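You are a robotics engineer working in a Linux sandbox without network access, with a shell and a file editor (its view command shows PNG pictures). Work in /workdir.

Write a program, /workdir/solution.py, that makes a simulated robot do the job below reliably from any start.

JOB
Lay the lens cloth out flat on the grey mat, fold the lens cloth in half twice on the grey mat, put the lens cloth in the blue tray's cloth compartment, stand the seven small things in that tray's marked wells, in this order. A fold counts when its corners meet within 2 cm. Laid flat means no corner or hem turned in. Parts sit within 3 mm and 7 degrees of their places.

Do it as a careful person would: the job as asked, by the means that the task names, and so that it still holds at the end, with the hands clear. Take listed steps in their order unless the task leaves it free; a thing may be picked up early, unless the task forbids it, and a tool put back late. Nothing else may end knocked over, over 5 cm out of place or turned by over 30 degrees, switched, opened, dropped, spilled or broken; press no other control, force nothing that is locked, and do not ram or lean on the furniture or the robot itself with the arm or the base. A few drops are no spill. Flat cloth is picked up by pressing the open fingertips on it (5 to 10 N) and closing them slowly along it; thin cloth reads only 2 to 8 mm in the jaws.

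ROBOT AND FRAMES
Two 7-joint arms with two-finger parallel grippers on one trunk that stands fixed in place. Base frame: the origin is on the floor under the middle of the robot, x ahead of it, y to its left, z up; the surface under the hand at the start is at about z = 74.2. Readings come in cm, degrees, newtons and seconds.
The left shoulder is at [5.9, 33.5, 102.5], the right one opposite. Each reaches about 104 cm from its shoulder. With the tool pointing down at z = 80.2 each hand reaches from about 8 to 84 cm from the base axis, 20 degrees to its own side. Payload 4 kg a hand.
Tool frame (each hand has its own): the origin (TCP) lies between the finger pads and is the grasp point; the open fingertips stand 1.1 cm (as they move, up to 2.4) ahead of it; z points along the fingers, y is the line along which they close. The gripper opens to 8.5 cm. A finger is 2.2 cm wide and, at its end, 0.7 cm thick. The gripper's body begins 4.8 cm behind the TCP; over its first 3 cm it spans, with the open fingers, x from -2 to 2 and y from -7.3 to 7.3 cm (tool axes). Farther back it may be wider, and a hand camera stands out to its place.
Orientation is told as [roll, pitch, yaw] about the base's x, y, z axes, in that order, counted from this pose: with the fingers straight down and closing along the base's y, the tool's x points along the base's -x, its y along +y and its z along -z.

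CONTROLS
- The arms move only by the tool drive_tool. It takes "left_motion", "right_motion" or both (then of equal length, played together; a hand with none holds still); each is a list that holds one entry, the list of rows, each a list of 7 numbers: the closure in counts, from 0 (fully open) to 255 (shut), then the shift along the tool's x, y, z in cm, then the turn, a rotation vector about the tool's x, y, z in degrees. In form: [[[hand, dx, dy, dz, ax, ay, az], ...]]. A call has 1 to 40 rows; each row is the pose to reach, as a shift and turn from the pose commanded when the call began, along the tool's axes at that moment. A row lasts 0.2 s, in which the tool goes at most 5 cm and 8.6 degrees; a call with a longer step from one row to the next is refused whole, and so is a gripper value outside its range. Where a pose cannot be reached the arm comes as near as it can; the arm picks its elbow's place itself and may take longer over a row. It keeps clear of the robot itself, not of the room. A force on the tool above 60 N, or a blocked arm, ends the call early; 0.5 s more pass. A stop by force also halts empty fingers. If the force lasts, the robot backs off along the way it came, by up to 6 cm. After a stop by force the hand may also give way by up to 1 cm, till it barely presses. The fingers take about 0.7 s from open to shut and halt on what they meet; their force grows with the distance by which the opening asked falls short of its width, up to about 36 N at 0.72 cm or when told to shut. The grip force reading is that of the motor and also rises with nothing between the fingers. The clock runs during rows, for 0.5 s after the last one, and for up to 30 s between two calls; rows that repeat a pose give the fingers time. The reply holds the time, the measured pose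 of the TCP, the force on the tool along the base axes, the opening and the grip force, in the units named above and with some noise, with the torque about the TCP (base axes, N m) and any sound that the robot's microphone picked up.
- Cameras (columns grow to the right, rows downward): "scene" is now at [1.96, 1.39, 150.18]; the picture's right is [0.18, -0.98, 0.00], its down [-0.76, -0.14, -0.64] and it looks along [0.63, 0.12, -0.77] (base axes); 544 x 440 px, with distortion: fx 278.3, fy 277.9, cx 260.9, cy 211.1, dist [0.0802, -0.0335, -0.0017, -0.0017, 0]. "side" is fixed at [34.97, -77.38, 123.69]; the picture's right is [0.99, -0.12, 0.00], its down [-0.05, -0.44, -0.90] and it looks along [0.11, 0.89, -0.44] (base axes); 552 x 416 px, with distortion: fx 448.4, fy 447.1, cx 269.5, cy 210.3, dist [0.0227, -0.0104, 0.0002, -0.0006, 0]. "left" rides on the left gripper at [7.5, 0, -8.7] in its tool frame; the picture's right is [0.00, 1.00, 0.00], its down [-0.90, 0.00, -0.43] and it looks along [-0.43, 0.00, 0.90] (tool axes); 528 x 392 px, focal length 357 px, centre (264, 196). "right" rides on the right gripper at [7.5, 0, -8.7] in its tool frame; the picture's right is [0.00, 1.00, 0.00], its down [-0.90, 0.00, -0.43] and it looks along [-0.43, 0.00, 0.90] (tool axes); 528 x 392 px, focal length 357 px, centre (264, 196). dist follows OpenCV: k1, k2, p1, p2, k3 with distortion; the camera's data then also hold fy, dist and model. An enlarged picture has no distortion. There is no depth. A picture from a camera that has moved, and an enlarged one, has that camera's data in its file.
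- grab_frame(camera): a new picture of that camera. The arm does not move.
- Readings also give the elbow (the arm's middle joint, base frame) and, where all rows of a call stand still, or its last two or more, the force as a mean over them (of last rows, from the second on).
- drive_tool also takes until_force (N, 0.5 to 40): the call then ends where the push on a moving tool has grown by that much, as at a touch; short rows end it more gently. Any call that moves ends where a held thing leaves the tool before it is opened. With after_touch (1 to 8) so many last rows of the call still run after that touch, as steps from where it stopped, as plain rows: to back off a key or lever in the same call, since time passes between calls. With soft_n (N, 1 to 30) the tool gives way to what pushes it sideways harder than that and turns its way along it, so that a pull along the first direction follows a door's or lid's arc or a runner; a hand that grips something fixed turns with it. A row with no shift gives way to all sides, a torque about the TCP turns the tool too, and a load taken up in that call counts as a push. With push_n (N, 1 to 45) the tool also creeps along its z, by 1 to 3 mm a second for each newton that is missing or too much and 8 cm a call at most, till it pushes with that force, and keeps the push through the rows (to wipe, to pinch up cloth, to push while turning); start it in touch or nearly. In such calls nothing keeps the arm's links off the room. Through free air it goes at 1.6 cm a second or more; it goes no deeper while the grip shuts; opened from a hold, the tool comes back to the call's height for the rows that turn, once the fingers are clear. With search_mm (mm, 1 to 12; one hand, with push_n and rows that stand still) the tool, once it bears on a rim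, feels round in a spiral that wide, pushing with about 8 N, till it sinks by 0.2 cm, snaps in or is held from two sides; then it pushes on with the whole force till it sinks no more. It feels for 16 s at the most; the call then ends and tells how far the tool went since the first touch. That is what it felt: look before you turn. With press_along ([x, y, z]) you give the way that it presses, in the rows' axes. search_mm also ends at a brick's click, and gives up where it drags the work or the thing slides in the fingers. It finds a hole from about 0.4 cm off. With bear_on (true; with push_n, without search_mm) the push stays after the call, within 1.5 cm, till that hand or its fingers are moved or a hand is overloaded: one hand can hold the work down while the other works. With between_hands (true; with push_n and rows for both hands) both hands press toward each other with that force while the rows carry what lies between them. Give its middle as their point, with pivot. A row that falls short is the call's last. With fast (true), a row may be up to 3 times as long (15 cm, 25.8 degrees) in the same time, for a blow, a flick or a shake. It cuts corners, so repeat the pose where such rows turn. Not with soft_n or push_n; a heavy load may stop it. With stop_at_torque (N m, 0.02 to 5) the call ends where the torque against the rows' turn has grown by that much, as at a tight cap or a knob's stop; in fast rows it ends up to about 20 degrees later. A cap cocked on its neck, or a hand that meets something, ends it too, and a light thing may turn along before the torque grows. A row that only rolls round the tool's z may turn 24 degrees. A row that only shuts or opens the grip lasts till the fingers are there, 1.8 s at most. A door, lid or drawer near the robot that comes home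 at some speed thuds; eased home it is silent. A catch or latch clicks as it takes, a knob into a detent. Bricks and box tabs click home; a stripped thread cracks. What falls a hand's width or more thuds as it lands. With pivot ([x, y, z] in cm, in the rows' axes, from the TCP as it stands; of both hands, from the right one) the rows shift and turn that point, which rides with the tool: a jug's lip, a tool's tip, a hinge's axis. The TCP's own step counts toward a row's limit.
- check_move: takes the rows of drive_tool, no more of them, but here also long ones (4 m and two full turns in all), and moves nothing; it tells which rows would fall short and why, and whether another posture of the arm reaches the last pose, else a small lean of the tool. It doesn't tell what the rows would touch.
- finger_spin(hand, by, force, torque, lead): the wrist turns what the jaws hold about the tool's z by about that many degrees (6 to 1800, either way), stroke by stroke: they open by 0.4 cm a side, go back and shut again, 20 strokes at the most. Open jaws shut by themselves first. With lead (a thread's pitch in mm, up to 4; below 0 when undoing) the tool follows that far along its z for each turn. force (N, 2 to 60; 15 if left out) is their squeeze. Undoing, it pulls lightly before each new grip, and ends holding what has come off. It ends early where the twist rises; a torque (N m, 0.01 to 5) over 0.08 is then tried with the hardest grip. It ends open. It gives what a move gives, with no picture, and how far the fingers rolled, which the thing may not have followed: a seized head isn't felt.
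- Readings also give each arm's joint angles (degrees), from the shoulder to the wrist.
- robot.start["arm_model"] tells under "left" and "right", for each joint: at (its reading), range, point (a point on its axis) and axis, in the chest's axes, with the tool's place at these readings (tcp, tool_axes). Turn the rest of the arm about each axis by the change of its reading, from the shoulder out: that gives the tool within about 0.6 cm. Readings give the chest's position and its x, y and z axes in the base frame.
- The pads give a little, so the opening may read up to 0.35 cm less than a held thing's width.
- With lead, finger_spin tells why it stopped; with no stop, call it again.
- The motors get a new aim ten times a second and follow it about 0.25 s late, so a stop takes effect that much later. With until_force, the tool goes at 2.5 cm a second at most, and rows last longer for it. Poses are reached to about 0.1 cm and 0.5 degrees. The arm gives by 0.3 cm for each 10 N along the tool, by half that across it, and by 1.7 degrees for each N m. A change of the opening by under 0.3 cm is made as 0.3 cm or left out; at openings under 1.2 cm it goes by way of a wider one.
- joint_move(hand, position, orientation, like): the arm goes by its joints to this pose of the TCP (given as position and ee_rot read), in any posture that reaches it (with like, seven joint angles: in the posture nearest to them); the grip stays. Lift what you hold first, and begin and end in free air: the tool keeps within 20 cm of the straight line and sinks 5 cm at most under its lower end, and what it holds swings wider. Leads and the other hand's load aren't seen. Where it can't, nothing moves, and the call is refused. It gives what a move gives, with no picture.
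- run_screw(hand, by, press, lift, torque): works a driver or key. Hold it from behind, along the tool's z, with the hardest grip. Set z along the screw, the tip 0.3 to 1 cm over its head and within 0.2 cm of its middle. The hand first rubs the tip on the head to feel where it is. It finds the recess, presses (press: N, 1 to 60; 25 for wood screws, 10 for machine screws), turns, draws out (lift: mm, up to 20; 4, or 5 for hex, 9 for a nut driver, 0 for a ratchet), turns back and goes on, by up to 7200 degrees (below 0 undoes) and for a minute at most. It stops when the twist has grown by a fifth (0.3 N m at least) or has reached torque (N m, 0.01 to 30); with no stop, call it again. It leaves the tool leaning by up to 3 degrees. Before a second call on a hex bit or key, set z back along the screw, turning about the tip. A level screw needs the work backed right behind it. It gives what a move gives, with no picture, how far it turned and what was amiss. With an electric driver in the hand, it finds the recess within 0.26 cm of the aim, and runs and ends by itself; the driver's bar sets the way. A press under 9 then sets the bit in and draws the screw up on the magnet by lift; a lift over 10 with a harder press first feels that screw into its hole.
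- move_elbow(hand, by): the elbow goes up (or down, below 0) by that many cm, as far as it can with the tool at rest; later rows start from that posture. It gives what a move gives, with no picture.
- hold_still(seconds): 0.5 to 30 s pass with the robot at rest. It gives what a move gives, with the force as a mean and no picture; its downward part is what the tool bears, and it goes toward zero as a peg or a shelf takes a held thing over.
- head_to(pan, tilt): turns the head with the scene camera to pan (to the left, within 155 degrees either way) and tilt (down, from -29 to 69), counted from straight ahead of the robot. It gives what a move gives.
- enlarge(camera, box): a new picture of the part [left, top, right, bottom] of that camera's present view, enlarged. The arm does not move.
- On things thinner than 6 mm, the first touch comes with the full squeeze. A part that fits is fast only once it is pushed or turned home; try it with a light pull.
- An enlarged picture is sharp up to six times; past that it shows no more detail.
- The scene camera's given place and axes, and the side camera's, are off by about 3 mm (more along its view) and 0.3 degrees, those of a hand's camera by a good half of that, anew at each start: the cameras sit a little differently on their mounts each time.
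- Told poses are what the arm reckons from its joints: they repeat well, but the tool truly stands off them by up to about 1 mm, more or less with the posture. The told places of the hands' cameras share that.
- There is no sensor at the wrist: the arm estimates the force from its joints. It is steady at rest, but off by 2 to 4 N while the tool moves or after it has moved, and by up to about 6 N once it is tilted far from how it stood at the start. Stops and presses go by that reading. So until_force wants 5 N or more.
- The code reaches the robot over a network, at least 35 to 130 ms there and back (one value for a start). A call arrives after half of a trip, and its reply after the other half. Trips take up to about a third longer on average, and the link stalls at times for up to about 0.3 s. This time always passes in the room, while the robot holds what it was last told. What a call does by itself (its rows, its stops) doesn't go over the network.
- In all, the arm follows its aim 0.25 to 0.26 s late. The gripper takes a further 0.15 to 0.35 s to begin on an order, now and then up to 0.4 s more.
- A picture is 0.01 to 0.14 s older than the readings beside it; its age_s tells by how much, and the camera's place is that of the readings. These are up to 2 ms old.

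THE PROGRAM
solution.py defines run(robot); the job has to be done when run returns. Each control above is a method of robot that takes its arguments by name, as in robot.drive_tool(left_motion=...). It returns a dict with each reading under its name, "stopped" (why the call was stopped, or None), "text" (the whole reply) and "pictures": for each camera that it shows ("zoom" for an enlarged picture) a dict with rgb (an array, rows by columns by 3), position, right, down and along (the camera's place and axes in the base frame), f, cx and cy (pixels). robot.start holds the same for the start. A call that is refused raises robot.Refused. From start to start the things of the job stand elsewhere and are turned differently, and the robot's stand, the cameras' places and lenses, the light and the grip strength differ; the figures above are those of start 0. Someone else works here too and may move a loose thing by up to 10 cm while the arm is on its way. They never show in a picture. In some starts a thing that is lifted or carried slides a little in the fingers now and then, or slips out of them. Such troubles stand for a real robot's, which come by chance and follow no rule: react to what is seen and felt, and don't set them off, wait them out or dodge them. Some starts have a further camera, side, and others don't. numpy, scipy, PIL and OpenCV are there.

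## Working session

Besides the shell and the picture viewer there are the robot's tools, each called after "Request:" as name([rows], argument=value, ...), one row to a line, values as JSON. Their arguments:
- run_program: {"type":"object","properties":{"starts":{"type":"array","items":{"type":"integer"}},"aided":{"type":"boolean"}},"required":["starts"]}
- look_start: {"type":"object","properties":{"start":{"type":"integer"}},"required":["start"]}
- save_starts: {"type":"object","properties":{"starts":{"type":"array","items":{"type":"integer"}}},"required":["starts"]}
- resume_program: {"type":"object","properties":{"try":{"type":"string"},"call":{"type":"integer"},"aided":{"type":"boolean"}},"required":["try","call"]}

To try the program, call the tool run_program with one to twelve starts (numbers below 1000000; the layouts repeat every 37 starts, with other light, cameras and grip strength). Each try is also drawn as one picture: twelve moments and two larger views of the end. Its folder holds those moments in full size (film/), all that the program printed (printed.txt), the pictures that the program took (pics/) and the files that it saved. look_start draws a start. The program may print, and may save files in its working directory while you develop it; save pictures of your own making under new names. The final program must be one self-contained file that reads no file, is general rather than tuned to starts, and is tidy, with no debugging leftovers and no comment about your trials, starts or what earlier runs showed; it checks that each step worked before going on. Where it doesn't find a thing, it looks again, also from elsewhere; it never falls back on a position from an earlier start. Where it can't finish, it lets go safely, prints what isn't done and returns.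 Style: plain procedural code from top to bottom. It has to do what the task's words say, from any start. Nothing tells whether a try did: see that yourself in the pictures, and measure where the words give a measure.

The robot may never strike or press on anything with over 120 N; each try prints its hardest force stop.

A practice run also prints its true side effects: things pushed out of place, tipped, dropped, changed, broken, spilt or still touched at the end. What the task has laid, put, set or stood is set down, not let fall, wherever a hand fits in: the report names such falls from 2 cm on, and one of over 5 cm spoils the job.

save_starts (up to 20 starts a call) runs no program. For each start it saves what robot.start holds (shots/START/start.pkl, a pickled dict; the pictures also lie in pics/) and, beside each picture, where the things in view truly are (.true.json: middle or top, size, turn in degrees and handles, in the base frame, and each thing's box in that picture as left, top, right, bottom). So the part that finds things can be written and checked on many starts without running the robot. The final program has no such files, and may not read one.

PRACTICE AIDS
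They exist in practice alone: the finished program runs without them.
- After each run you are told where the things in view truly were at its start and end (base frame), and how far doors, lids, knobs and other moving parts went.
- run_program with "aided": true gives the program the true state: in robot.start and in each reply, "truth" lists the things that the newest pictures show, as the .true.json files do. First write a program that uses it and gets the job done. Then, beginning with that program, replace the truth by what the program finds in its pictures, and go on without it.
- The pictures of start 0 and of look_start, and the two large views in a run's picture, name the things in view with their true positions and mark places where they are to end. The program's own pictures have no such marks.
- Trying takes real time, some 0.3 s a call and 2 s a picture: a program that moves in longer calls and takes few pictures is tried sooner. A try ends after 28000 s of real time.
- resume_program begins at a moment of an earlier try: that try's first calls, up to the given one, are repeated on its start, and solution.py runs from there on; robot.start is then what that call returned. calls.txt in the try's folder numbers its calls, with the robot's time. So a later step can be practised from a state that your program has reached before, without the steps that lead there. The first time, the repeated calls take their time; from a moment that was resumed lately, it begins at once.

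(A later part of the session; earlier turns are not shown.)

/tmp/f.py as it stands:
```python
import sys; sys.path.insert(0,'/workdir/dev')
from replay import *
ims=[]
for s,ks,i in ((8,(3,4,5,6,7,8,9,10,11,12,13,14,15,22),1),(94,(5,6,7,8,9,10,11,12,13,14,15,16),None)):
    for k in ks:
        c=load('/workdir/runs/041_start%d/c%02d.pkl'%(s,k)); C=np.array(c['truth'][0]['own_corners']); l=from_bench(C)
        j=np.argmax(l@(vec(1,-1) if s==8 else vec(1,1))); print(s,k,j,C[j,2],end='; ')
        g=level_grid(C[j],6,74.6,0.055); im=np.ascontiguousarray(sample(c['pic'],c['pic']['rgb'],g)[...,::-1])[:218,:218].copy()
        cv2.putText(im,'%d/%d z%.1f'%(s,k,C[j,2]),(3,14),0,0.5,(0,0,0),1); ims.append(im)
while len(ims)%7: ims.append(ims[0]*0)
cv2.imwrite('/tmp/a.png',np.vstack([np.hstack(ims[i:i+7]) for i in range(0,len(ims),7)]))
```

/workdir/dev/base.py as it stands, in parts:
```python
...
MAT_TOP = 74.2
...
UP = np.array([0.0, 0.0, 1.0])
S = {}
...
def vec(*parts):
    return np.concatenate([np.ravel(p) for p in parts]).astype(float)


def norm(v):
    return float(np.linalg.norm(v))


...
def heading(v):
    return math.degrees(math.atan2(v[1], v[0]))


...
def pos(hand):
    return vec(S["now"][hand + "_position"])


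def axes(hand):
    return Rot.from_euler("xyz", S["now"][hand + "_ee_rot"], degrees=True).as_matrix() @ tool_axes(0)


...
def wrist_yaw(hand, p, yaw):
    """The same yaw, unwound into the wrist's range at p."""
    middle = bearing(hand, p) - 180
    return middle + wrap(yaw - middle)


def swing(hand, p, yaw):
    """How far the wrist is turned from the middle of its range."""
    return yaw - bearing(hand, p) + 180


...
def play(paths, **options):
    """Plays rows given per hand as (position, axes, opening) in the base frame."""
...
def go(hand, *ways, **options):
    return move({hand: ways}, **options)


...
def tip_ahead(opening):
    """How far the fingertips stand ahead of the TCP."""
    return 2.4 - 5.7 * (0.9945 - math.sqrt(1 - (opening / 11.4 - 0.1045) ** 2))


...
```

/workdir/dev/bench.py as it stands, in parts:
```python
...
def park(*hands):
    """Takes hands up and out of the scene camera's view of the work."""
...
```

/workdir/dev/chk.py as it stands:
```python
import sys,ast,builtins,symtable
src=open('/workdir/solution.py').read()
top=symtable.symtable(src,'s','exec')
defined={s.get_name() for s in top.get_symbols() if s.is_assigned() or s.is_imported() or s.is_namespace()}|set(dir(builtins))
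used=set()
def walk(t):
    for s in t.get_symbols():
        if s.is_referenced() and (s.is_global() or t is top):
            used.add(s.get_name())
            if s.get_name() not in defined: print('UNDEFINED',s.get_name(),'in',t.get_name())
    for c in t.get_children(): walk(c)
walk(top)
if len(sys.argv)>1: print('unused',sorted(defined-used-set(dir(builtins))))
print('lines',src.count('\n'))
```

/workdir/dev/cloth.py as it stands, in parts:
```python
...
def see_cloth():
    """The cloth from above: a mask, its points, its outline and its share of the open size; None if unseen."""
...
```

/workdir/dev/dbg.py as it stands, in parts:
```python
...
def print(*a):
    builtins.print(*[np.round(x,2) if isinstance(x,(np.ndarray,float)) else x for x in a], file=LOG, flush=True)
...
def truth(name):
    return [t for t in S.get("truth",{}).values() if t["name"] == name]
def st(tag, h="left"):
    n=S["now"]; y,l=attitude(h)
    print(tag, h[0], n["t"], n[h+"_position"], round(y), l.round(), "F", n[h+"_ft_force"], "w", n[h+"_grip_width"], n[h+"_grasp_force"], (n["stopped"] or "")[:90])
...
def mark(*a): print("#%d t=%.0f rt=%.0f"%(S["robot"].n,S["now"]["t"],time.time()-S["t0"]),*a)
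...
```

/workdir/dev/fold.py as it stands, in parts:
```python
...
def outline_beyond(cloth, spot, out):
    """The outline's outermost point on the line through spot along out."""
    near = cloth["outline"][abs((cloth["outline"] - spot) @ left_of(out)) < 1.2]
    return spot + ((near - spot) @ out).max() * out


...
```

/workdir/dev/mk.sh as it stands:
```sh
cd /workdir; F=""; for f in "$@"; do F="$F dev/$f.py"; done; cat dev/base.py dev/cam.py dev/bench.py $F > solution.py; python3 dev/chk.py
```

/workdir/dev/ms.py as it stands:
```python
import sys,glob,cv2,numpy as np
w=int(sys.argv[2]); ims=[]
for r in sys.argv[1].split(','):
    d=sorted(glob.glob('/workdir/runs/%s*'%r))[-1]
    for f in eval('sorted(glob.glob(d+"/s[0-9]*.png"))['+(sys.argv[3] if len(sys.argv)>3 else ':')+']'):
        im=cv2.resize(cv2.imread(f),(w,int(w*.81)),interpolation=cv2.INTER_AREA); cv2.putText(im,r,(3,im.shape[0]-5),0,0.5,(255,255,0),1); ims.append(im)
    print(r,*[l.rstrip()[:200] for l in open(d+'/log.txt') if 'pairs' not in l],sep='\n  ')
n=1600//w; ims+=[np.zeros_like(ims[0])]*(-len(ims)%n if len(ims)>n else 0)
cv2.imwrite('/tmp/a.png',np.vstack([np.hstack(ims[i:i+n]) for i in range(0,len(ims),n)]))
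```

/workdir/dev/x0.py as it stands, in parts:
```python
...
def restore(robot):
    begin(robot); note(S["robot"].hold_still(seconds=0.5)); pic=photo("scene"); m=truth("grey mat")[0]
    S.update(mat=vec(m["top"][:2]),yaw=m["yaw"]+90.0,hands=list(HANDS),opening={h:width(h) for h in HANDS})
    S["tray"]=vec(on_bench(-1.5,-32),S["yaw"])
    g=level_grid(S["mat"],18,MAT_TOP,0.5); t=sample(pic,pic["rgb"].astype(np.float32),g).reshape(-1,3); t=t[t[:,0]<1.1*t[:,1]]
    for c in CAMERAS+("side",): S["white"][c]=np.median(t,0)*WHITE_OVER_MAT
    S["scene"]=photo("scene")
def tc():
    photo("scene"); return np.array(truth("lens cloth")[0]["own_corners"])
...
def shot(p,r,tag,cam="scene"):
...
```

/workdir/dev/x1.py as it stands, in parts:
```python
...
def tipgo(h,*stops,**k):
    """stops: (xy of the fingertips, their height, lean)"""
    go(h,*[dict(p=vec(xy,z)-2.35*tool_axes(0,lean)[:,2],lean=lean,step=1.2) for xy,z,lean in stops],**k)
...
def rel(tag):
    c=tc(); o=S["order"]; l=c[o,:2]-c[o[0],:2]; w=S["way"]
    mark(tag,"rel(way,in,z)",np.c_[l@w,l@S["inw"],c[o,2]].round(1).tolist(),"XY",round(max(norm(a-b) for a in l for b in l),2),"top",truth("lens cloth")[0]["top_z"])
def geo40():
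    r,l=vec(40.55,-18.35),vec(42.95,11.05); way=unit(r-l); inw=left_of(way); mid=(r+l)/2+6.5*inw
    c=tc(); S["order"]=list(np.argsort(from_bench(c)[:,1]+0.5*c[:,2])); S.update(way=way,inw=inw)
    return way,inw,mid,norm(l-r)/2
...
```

View /tmp/a.png

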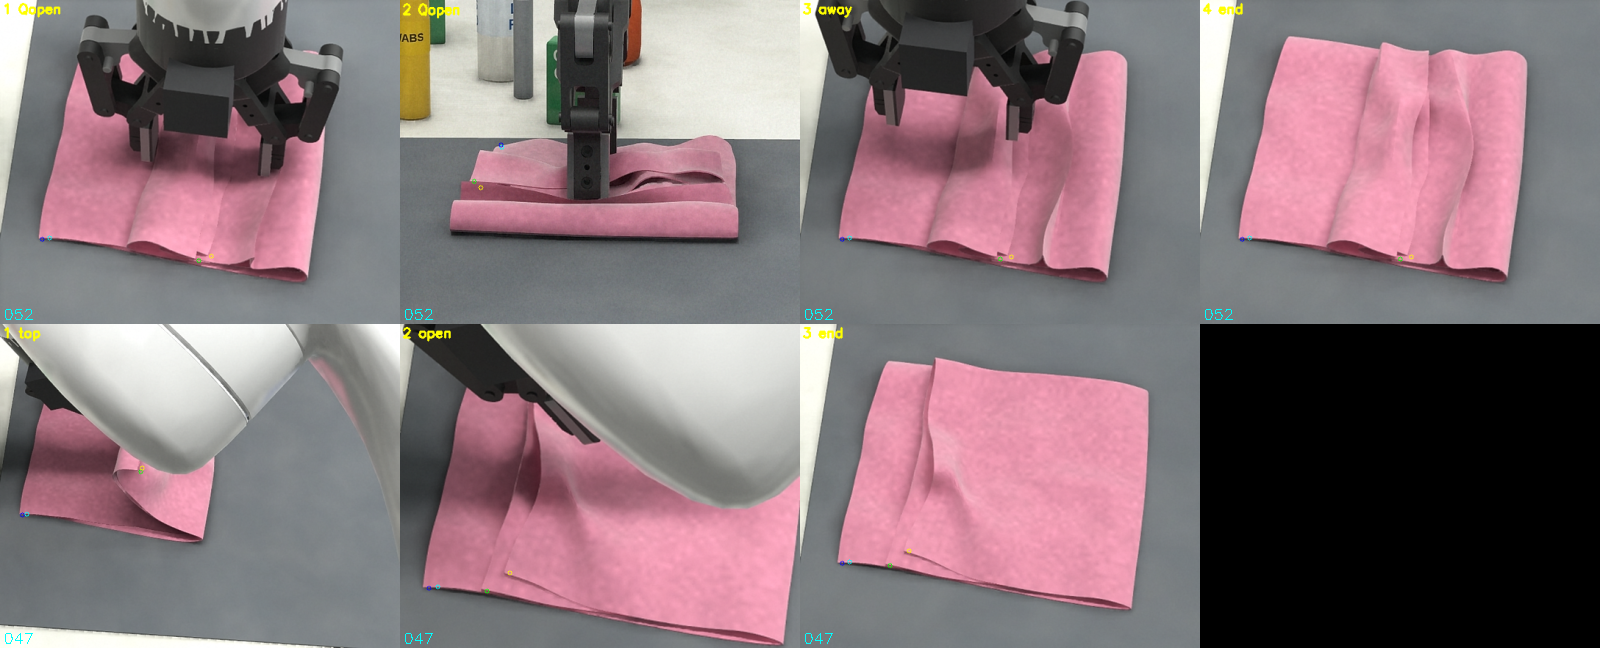

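```bash
cd /workdir; cat > dev/e40.py <<'E'
def run(robot):
    restore(robot); S["opening"]["right"]=0; way,inw,mid,half=geo40(); h="right"; M=vec(mid+7*way,75); Z=0*way
    tipgo(h,(mid-7*way,78.5,Z),(mid-3*way,81.5,Z),(mid,82.3,Z),(mid+5*way,81.5,Z),(mid+8.3*way,78.5,Z),(mid+9.2*way,76.2,8*way),rest=1); shot(M,11,"down"); rel("down")
    p,R=pos(h),axes(h); y=R[:,1]*np.sign(R[:2,1]@way)
    play({h:[(p-g/2*y+0.5*(tip_ahead(0)-tip_ahead(g))*R[:,2],R,g) for g in list(np.linspace(1.3,6,5))+[6]*5]}); shot(M,11,"Qopen"); rel("Qopen")
    go(h,dict(p=pos(h)+vec(7*way,2.0),step=0.8),rest=2); shot(M,11,"away")
    go(h,dict(p=pos(h)+7*UP,step=2)); park(h); shot(M,11,"end"); rel("end")
E
sh dev/mk.sh see cloth fold dbg x0 x1 e40
```

```text
lines 1320
```

Request:
resume_program(try="054_start40", call=157, aided=true)

```text
start 40: the program ran to its end; ended at 336 s after 16 calls; force stops 0; side effects: none; picture: runs/057_start40/film.png
truly, at the start (base frame, cm): lens cloth middle [67.0, 28.2, 75.9], its own corners [[61.4, 36.9, 74.1], [68.5, 30.5, 74.1], [72.9, 15.4, 74.1], [63.7, 25.0, 76.2]], 20% lying open; grey mat top [51.5, -5.5, 74.2], turned -90.0 degrees; blue tray's cloth compartment top [44.8, -37.5, 74.4], turned -90.0 degrees; air blower middle [49.9, 32.1, 79.2], turned -85.0 degrees; lens fluid bottle middle [42.6, 27.9, 78.6], turned -23.0 degrees; swab tube middle [37.2, 18.6, 78.5], turned -102.0 degrees; pen torch middle [35.2, 23.0, 78.1], turned -118.0 degrees; lens brush middle [44.2, 23.0, 78.4], turned -74.0 degrees; cover glass box middle [48.1, 17.1, 76.5], turned -14.0 degrees; cover glass box middle [37.0, 38.6, 76.5], turned 97.0 degrees
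truly, at the end (base frame, cm): lens cloth middle [47.6, -11.1, 74.9], its own corners [[40.7, -18.6, 74.3], [40.5, -18.4, 74.3], [40.7, -12.5, 75.5], [41.5, -11.6, 75.5]], 25% lying open; grey mat top [51.5, -5.5, 74.2], turned -90.0 degrees; blue tray's cloth compartment top [44.8, -37.5, 74.4], turned -90.0 degrees; air blower middle [49.9, 32.1, 79.2], turned -85.0 degrees; lens fluid bottle middle [42.6, 27.9, 78.6], turned -23.0 degrees; swab tube middle [37.2, 18.6, 78.5], turned -102.0 degrees; pen torch middle [35.2, 23.0, 78.1], turned -118.0 degrees; lens brush middle [44.2, 23.0, 78.4], turned -74.0 degrees; cover glass box middle [48.1, 17.1, 76.5], turned -14.0 degrees; cover glass box middle [37.0, 38.6, 76.5], turned 97.0 degrees; lens care tray middle [50.0, -37.5, 75.7], turned -90.0 degrees
```

```bash
cd /workdir; python3 dev/ms.py 057 400
```

```text
057
  #7 t=325 rt=30 down rel(way,in,z) [[0.0, 0.0, 74.3], [0.2, 0.2, 74.3], [-6.4, 0.1, 76.0], [-8.5, 2.4, 75.8]] XY 8.98 top 78.2
  #10 t=328 rt=40 Qopen rel(way,in,z) [[0.0, 0.0, 74.3], [0.2, 0.2, 74.3], [-8.3, -0.2, 74.7], [-8.5, -0.2, 74.7]] XY 8.71 top 77.7
  #16 t=336 rt=64 end rel(way,in,z) [[0.0, 0.0, 74.3], [0.2, 0.2, 74.3], [-5.9, -0.3, 75.5], [-6.9, 0.4, 75.5]] XY 7.05 top 79.2
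```

View /tmp/a.png

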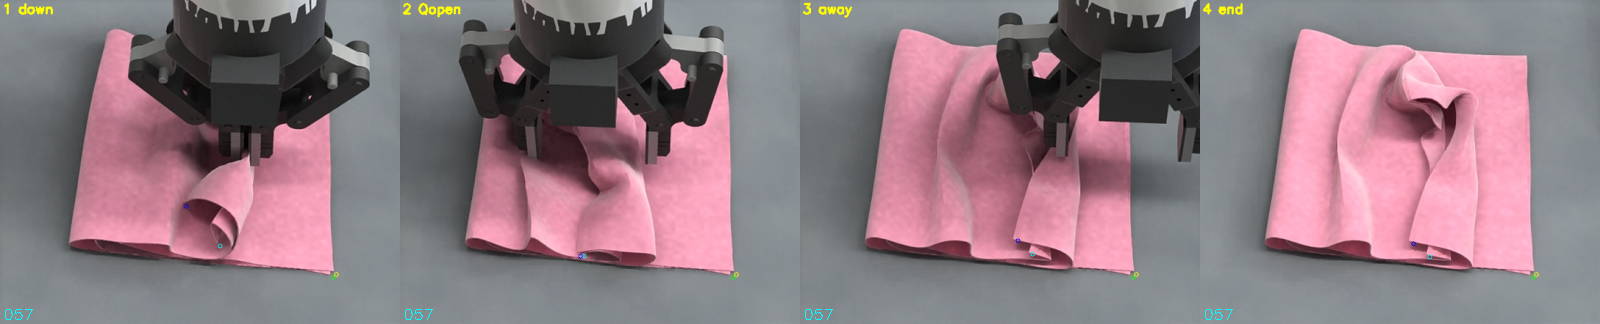

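```bash
cd /workdir; cat >> dev/x1.py <<'E'
def press_shut(h,xy,closing,opening=6.6,push=8,slow=0):
    yaw=min((wrist_yaw(h,xy,heading(closing)+q) for q in (90,-90)),key=lambda y:abs(swing(h,xy,y)))
    z=max(pos(h)[2],80.5)
    go(h,dict(p=vec(pos(h)[:2],z)),dict(p=vec(xy,z),yaw=yaw,lean=(0,0),opening=opening),dict(p=vec(xy,78.5)),rest=1)
    go(h,dict(p=vec(xy,MAT_TOP+0.4+tip_ahead(opening)),step=1))
    play({h:[(pos(h),axes(h),g) for g in vec([opening]*3,np.linspace(opening,0,slow+2)[1:])]},push_n=push); st("shut",h)
def pairs(tag):
    c=tc(); o=S["order"]; l=c[o,:2]-c[o[0],:2]; w=S["way"]
    mark(tag,"rel",np.c_[l@w,l@S["inw"],c[o,2]].round(1).tolist(),"P",norm(l[0]-l[1]),norm(l[2]-l[3]),"XY",round(max(norm(a-b) for a in l for b in l),2),"top",truth("lens cloth")[0]["top_z"])
E
cat > dev/e41.py <<'E'
def run(robot):
    restore(robot); way,inw,mid,half=geo40(); h="right"; Z=0*way; cloth=see_cloth(); far=outline_beyond(cloth,mid,inw); near=outline_beyond(cloth,mid,-inw); print(norm(far-near))
    mid=(far+near)/2; M=vec(mid,75)
    press_shut(h,far-1.5*inw,way); go(h,dict(p=pos(h)+1.0*UP),rest=1); shot(M,17,"ridge"); pairs("ridge"); st("up",h)
    go(h,dict(opening=5),rest=3); go(h,dict(p=vec(far,84))); shot(M,17,"left"); pairs("left")
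    press_shut(h,mid,way); go(h,dict(p=vec(mid,92),step=1.5),rest=3); st("up",h); shot(vec(mid,84),13,"hung"); pairs("hung")
    K=mid-7*way
    go(h,*[dict(p=vec(K+b*way,z),lean=25*s*way,step=2) for b,z,s in ((21,92,0),(19,89.5,0.2),(13,85.5,0.5),(7,81.5,0.8),(3,78.7,1),(0,77.4,1))]); pairs("down")
    go(h,dict(opening=2.5),rest=3); go(h,dict(p=pos(h)-5*axes(h)[:,2],step=1.5),dict(p=pos(h)-5*axes(h)[:,2]+8*UP)); park(h); shot(M,12,"end"); pairs("end")
E
sh dev/mk.sh see cloth fold dbg x0 x1 e41
```

```text
lines 1331
```

Request:
resume_program(try="044_start40", call=149, aided=true)

```text
start 40: the program ran to its end; ended at 349 s after 30 calls; force stops 0; side effects: none; picture: runs/058_start40/film.png
truly, at the start (base frame, cm): lens cloth middle [67.0, 28.2, 75.9], its own corners [[61.4, 36.9, 74.1], [68.5, 30.5, 74.1], [72.9, 15.4, 74.1], [63.7, 25.0, 76.2]], 20% lying open; grey mat top [51.5, -5.5, 74.2], turned -90.0 degrees; blue tray's cloth compartment top [44.8, -37.5, 74.4], turned -90.0 degrees; air blower middle [49.9, 32.1, 79.2], turned -85.0 degrees; lens fluid bottle middle [42.6, 27.9, 78.6], turned -23.0 degrees; swab tube middle [37.2, 18.6, 78.5], turned -102.0 degrees; pen torch middle [35.2, 23.0, 78.1], turned -118.0 degrees; lens brush middle [44.2, 23.0, 78.4], turned -74.0 degrees; cover glass box middle [48.1, 17.1, 76.5], turned -14.0 degrees; cover glass box middle [37.0, 38.6, 76.5], turned 97.0 degrees
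truly, at the end (base frame, cm): lens cloth middle [49.5, -5.8, 75.5], its own corners [[40.9, -5.7, 74.3], [48.0, -17.6, 74.3], [51.1, -5.0, 74.3], [43.2, -7.9, 74.3]], 29% lying open; grey mat top [51.5, -5.5, 74.2], turned -90.0 degrees; blue tray's cloth compartment top [44.8, -37.5, 74.4], turned -90.0 degrees; air blower middle [49.9, 32.1, 79.2], turned -85.0 degrees; lens fluid bottle middle [42.6, 27.9, 78.6], turned -23.0 degrees; swab tube middle [37.2, 18.6, 78.5], turned -102.0 degrees; pen torch middle [35.2, 23.0, 78.1], turned -118.0 degrees; lens brush middle [44.2, 23.0, 78.4], turned -74.0 degrees; cover glass box middle [48.1, 17.1, 76.5], turned -14.0 degrees; cover glass box middle [37.0, 38.6, 76.5], turned 97.0 degrees; lens care tray middle [50.0, -37.5, 75.7], turned -90.0 degrees
```

```bash
cd /workdir; python3 dev/ms.py 058 400
```

```text
058
  14.81
  shut r 317.8 [54.6, -4.76, 76.73] -185 [1. 0.] F [-0.6, -3.5, 7.5] w 0.55 20.5
  #13 t=319 rt=32 ridge rel [[0.0, 0.0, 74.3], [-1.8, 0.9, 74.4], [-29.4, -0.5, 74.3], [-27.2, 0.4, 74.9]] P 1.97 2.31 XY 29.36 top 78.1
  up r 318.7 [54.45, -4.67, 77.28] -185 [0. 0.] F [-0.7, -1.3, -0.1] w 0.29 10.9
  #17 t=322 rt=46 left rel [[0.0, 0.0, 74.3], [-1.7, 0.7, 74.4], [-29.1, -0.6, 74.3], [-27.0, 0.2, 74.8]] P 1.79 2.18 XY 29.06 top 77.0
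  shut r 331.2 [48.73, -4.25, 76.73] -185 [0. 0.] F [-0.8, -0.7, 7.3] w 0.25 6.5
  up r 334.6 [48.48, -4.18, 91.54] -185 [0. 0.] F [-1.6, -0.9, -1.0] w 0.25 5.9
  #23 t=335 rt=94 hung rel [[0.0, 0.0, 74.3], [-13.2, -5.4, 79.0], [-26.4, 0.3, 74.3], [-13.8, -4.6, 78.9]] P 14.26 13.55 XY 26.41 top 92.0
  #25 t=340 rt=120 down rel [[0.0, 0.0, 74.3], [-11.3, -8.0, 74.3], [-12.8, 2.1, 74.3], [-9.3, -5.6, 74.3]] P 13.86 8.42 XY 13.86 top 79.2
  #30 t=349 rt=138 end rel [[0.0, 0.0, 74.3], [-11.3, -8.0, 74.3], [-12.8, 2.1, 74.3], [-9.3, -5.6, 74.3]] P 13.86 8.42 XY 13.86 top 79.0
```

View /tmp/a.png

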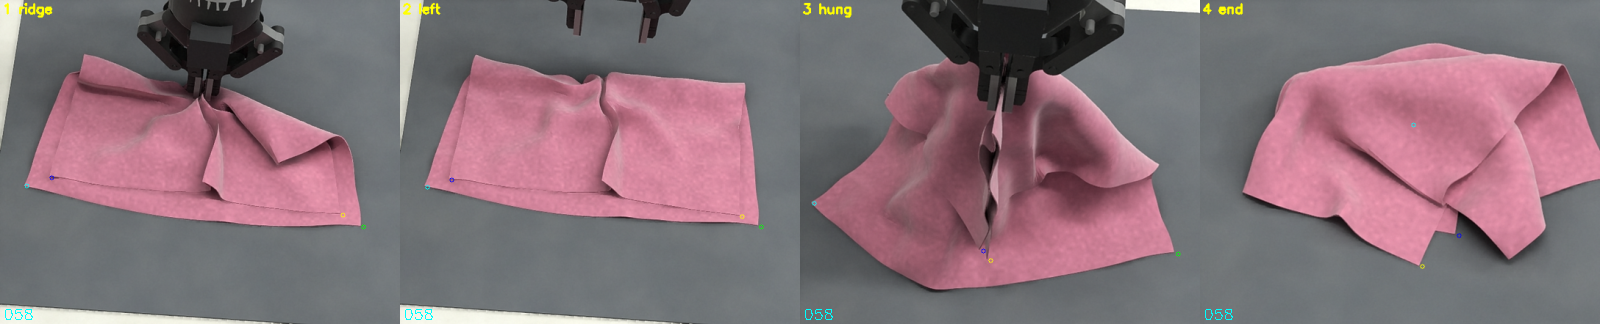

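```bash
cd /workdir; cat > dev/e40.py <<'E'
def run(robot):
    restore(robot); S["opening"]["right"]=0; way,inw,mid,half=geo40(); way=-way; S["way"]=way; c=tc(); S["order"]=list(np.argsort(c[:,2])); h="right"; M=vec(mid+7*way,75); Z=0*way
    tipgo(h,(mid-7*way,78.5,Z),(mid-3*way,81.5,Z),(mid,82.3,Z),(mid+5*way,81.5,Z),(mid+8.3*way,78.8,Z),(mid+9.2*way,76.8,8*way),rest=1); shot(M,11,"down"); rel("down")
    p,R=pos(h),axes(h); y=R[:,1]*np.sign(R[:2,1]@way)
    play({h:[(p-g/2*y,R,g) for g in list(np.linspace(1.3,6,5))+[6]*5]}); shot(M,11,"Qopen"); rel("Qopen")
    go(h,dict(p=pos(h)+vec(7*way,1.0),step=0.8),rest=2); shot(M,11,"away")
    go(h,dict(p=pos(h)+7*UP,step=2)); park(h); shot(M,11,"end"); rel("end")
E
sh dev/mk.sh see cloth fold dbg x0 x1 e40
```

```text
lines 1329
```

Request:
resume_program(try="046_start40", call=157, aided=true)

```text
start 40: the program ran to its end; ended at 342 s after 17 calls; force stops 0; side effects: none; picture: runs/059_start40/film.png
truly, at the start (base frame, cm): lens cloth middle [67.0, 28.2, 75.9], its own corners [[61.4, 36.9, 74.1], [68.5, 30.5, 74.1], [72.9, 15.4, 74.1], [63.7, 25.0, 76.2]], 20% lying open; grey mat top [51.5, -5.5, 74.2], turned -90.0 degrees; blue tray's cloth compartment top [44.8, -37.5, 74.4], turned -90.0 degrees; air blower middle [49.9, 32.1, 79.2], turned -85.0 degrees; lens fluid bottle middle [42.6, 27.9, 78.6], turned -23.0 degrees; swab tube middle [37.2, 18.6, 78.5], turned -102.0 degrees; pen torch middle [35.2, 23.0, 78.1], turned -118.0 degrees; lens brush middle [44.2, 23.0, 78.4], turned -74.0 degrees; cover glass box middle [48.1, 17.1, 76.5], turned -14.0 degrees; cover glass box middle [37.0, 38.6, 76.5], turned 97.0 degrees
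truly, at the end (base frame, cm): lens cloth middle [49.0, 3.5, 74.6], its own corners [[42.4, 6.4, 76.0], [42.4, 5.9, 75.7], [42.9, 10.9, 74.3], [42.9, 11.3, 74.3]], 26% lying open; grey mat top [51.5, -5.5, 74.2], turned -90.0 degrees; blue tray's cloth compartment top [44.8, -37.5, 74.4], turned -90.0 degrees; air blower middle [49.9, 32.1, 79.2], turned -85.0 degrees; lens fluid bottle middle [42.6, 27.9, 78.6], turned -23.0 degrees; swab tube middle [37.2, 18.6, 78.5], turned -102.0 degrees; pen torch middle [35.2, 23.0, 78.1], turned -118.0 degrees; lens brush middle [44.2, 23.0, 78.4], turned -74.0 degrees; cover glass box middle [48.1, 17.1, 76.5], turned -14.0 degrees; cover glass box middle [37.0, 38.6, 76.5], turned 97.0 degrees; lens care tray middle [50.0, -37.5, 75.7], turned -90.0 degrees
```

```bash
cd /workdir; python3 dev/ms.py 059 400
```

```text
059
  #8 t=330 rt=56 down rel(way,in,z) [[0.0, 0.0, 74.3], [-0.4, 0.1, 74.3], [-7.4, 1.1, 78.2], [-7.5, 0.7, 78.4]] XY 7.52 top 79.3
  #11 t=333 rt=73 Qopen rel(way,in,z) [[0.0, 0.0, 74.3], [-0.4, 0.0, 74.3], [-5.4, -0.1, 75.7], [-4.9, -0.1, 76.0]] XY 5.42 top 76.0
  #17 t=342 rt=84 end rel(way,in,z) [[0.0, 0.0, 74.3], [-0.4, 0.0, 74.3], [-5.4, -0.1, 75.7], [-4.9, -0.1, 76.0]] XY 5.42 top 76.0
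```

View /tmp/a.png

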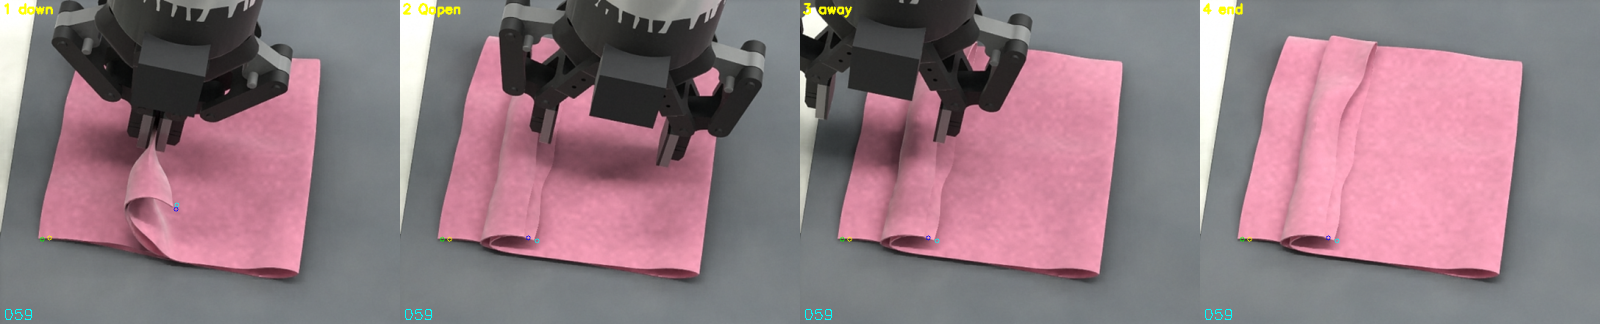

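```bash
cd /workdir; cat > dev/e40.py <<'E'
def run(robot):
    restore(robot); S["opening"]["right"]=0; way,inw,mid,half=geo40(); way=-way; S["way"]=way; c=tc(); S["order"]=list(np.argsort(c[:,2])); h="right"; M=vec(mid+7*way,75); Z=0*way
    tipgo(h,(mid-7*way,78.5,Z),(mid-3*way,81.5,Z),(mid,82.3,Z),(mid+5*way,81.5,Z),(mid+8.3*way,78.8,Z),(mid+9.4*way,75.6,Z),rest=1); mark("down")
    p,R=pos(h),axes(h); y=R[:,1]*np.sign(R[:2,1]@way)
    play({h:[(p-(g/2+0.3)*y,R,g) for g in list(np.linspace(1.3,5,5))+[5]*3]}); shot(M,11,"Qopen"); rel("Qopen")
    go(h,dict(p=pos(h)-1.0*y,step=0.3),rest=2); shot(M,11,"back"); rel("back")
    go(h,dict(p=pos(h)+vec(2*way,2.0),step=0.8),dict(p=pos(h)+vec(8*way,2.0),step=0.8),rest=2); shot(M,11,"away")
    go(h,dict(p=pos(h)+7*UP,step=2)); park(h); shot(M,11,"end"); rel("end")
E
sh dev/mk.sh see cloth fold dbg x0 x1 e40
```

```text
lines 1330
```

Request:
resume_program(try="046_start40", call=157, aided=true)

```text
start 40: the program ran to its end; ended at 345 s after 18 calls; force stops 0; side effects: none; picture: runs/060_start40/film.png
truly, at the start (base frame, cm): lens cloth middle [67.0, 28.2, 75.9], its own corners [[61.4, 36.9, 74.1], [68.5, 30.5, 74.1], [72.9, 15.4, 74.1], [63.7, 25.0, 76.2]], 20% lying open; grey mat top [51.5, -5.5, 74.2], turned -90.0 degrees; blue tray's cloth compartment top [44.8, -37.5, 74.4], turned -90.0 degrees; air blower middle [49.9, 32.1, 79.2], turned -85.0 degrees; lens fluid bottle middle [42.6, 27.9, 78.6], turned -23.0 degrees; swab tube middle [37.2, 18.6, 78.5], turned -102.0 degrees; pen torch middle [35.2, 23.0, 78.1], turned -118.0 degrees; lens brush middle [44.2, 23.0, 78.4], turned -74.0 degrees; cover glass box middle [48.1, 17.1, 76.5], turned -14.0 degrees;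 cover glass box middle [37.0, 38.6, 76.5], turned 97.0 degrees
truly, at the end (base frame, cm): lens cloth middle [48.9, 1.7, 74.7], its own corners [[42.1, 1.7, 74.8], [42.4, 2.0, 74.9], [43.0, 10.9, 74.3], [42.9, 11.3, 74.3]], 28% lying open; grey mat top [51.5, -5.5, 74.2], turned -90.0 degrees; blue tray's cloth compartment top [44.8, -37.5, 74.4], turned -90.0 degrees; air blower middle [49.9, 32.1, 79.2], turned -85.0 degrees; lens fluid bottle middle [42.6, 27.9, 78.6], turned -23.0 degrees; swab tube middle [37.2, 18.6, 78.5], turned -102.0 degrees; pen torch middle [35.2, 23.0, 78.1], turned -118.0 degrees; lens brush middle [44.2, 23.0, 78.4], turned -74.0 degrees; cover glass box middle [48.1, 17.1, 76.5], turned -14.0 degrees; cover glass box middle [37.0, 38.6, 76.5], turned 97.0 degrees; lens care tray middle [50.0, -37.5, 75.7], turned -90.0 degrees
```

```bash
cd /workdir; python3 dev/ms.py 060 400
```

```text
060
  #6 t=331 rt=53 down
  #9 t=333 rt=72 Qopen rel(way,in,z) [[0.0, 0.0, 74.3], [-0.4, 0.1, 74.3], [-8.5, 0.3, 74.7], [-8.7, -0.2, 74.6]] XY 8.75 top 77.7
  #12 t=335 rt=83 back rel(way,in,z) [[0.0, 0.0, 74.3], [-0.4, 0.1, 74.3], [-9.3, 0.3, 74.8], [-9.6, -0.1, 74.7]] XY 9.64 top 76.9
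  #18 t=345 rt=105 end rel(way,in,z) [[0.0, 0.0, 74.3], [-0.4, 0.1, 74.3], [-9.3, 0.3, 74.9], [-9.6, -0.0, 74.8]] XY 9.63 top 76.8
```

View /tmp/a.png

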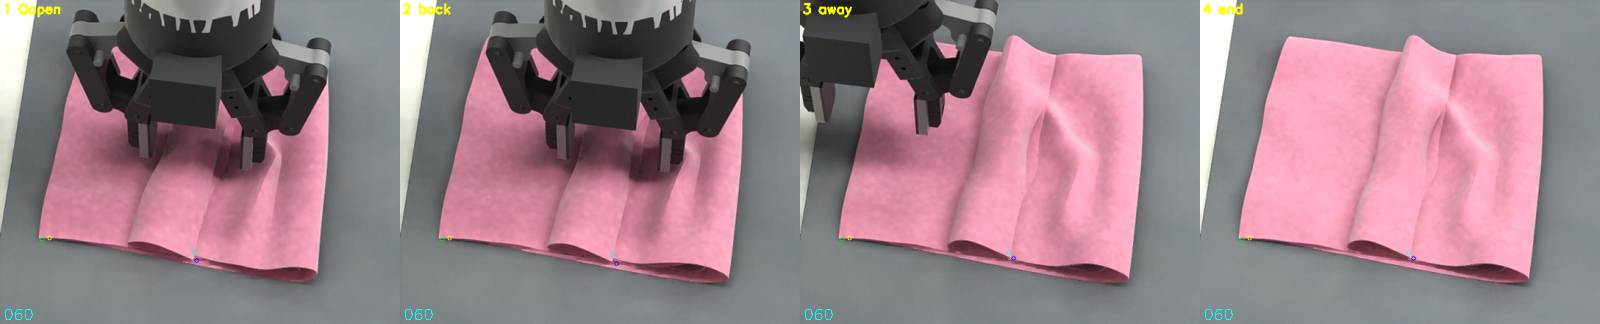

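```bash
cd /workdir; ls dev; wc -l dev/*.py; ls runs | tail -30
```

```text
base.py
bench.py
cam.py
chk.py
cloth.py
dbg.py
dcloth.py
dthings.py
e1.py
e10.py
e11.py
e12.py
e13.py
e14.py
e15.py
e16.py
e17.py
e18.py
e19.py
e2.py
e20.py
e21.py
e22.py
e23.py
e24.py
e25.py
e26.py
e27.py
e28.py
e29.py
e3.py
e30.py
e31.py
e32.py
e33.py
e34.py
e35.py
e36.py
e37.py
e38.py
e39.py
e4.py
e40.py
e41.py
e5.py
e6.py
e7.py
e8.py
e9.py
ecommon.py
fold.py
fold_041.py
fold_old.py
lib.py
log.sh
mk.sh
ms.py
replay.py
rs.py
rt.py
s1.py
s2.py
s3.py
s4.py
s5.py
s6.py
see.py
sheet.py
sheet2.py
ss.py
t_col.py
t_see.py
t_see2.py
t_see3.py
t_well.py
t_well2.py
things.py
tobs.py
truths.py
vs.py
x0.py
x1.py
   239 dev/base.py
   154 dev/bench.py
    86 dev/cam.py
    14 dev/chk.py
   338 dev/cloth.py
    44 dev/dbg.py
    29 dev/dcloth.py
    28 dev/dthings.py
    21 dev/e1.py
    19 dev/e10.py
    27 dev/e11.py
    27 dev/e12.py
    21 dev/e13.py
    23 dev/e14.py
    15 dev/e15.py
    27 dev/e16.py
    20 dev/e17.py
    19 dev/e18.py
    17 dev/e19.py
    28 dev/e2.py
    13 dev/e20.py
    24 dev/e21.py
    26 dev/e22.py
    39 dev/e23.py
    21 dev/e24.py
    20 dev/e25.py
    22 dev/e26.py
    16 dev/e27.py
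    22 dev/e28.py
    26 dev/e29.py
    49 dev/e3.py
    12 dev/e30.py
    12 dev/e31.py
    10 dev/e32.py
     6 dev/e33.py
     6 dev/e34.py
     4 dev/e35.py
     8 dev/e36.py
     5 dev/e37.py
     6 dev/e38.py
    10 dev/e39.py
    84 dev/e4.py
     8 dev/e40.py
     9 dev/e41.py
    25 dev/e5.py
    41 dev/e6.py
    39 dev/e7.py
    42 dev/e8.py
    32 dev/e9.py
    24 dev/ecommon.py
    87 dev/fold.py
   122 dev/fold_041.py
   137 dev/fold_old.py
     4 dev/lib.py
     9 dev/ms.py
    11 dev/replay.py
    17 dev/rs.py
    15 dev/rt.py
    21 dev/s1.py
    11 dev/s2.py
     9 dev/s3.py
    40 dev/s4.py
    64 dev/s5.py
     8 dev/s6.py
   291 dev/see.py
    20 dev/sheet.py
     6 dev/sheet2.py
     6 dev/ss.py
    23 dev/t_col.py
    25 dev/t_see.py
    13 dev/t_see2.py
    20 dev/t_see3.py
    13 dev/t_well.py
    26 dev/t_well2.py
   217 dev/things.py
     8 dev/tobs.py
     9 dev/truths.py
    11 dev/vs.py
    27 dev/x0.py
    56 dev/x1.py
  3183 total
042_start44
042_start47
042_start52
042_start6
042_start60
042_start68
042_start71
043_start13
043_start21
043_start43
043_start5
043_start58
043_start6
044_start40
045_start40
046_start40
047_start40
048_start40
049_start40
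050_start40
051_start40
052_start40
053_start40
054_start40
055_start40
056_start40
057_start40
058_start40
059_start40
060_start40
```

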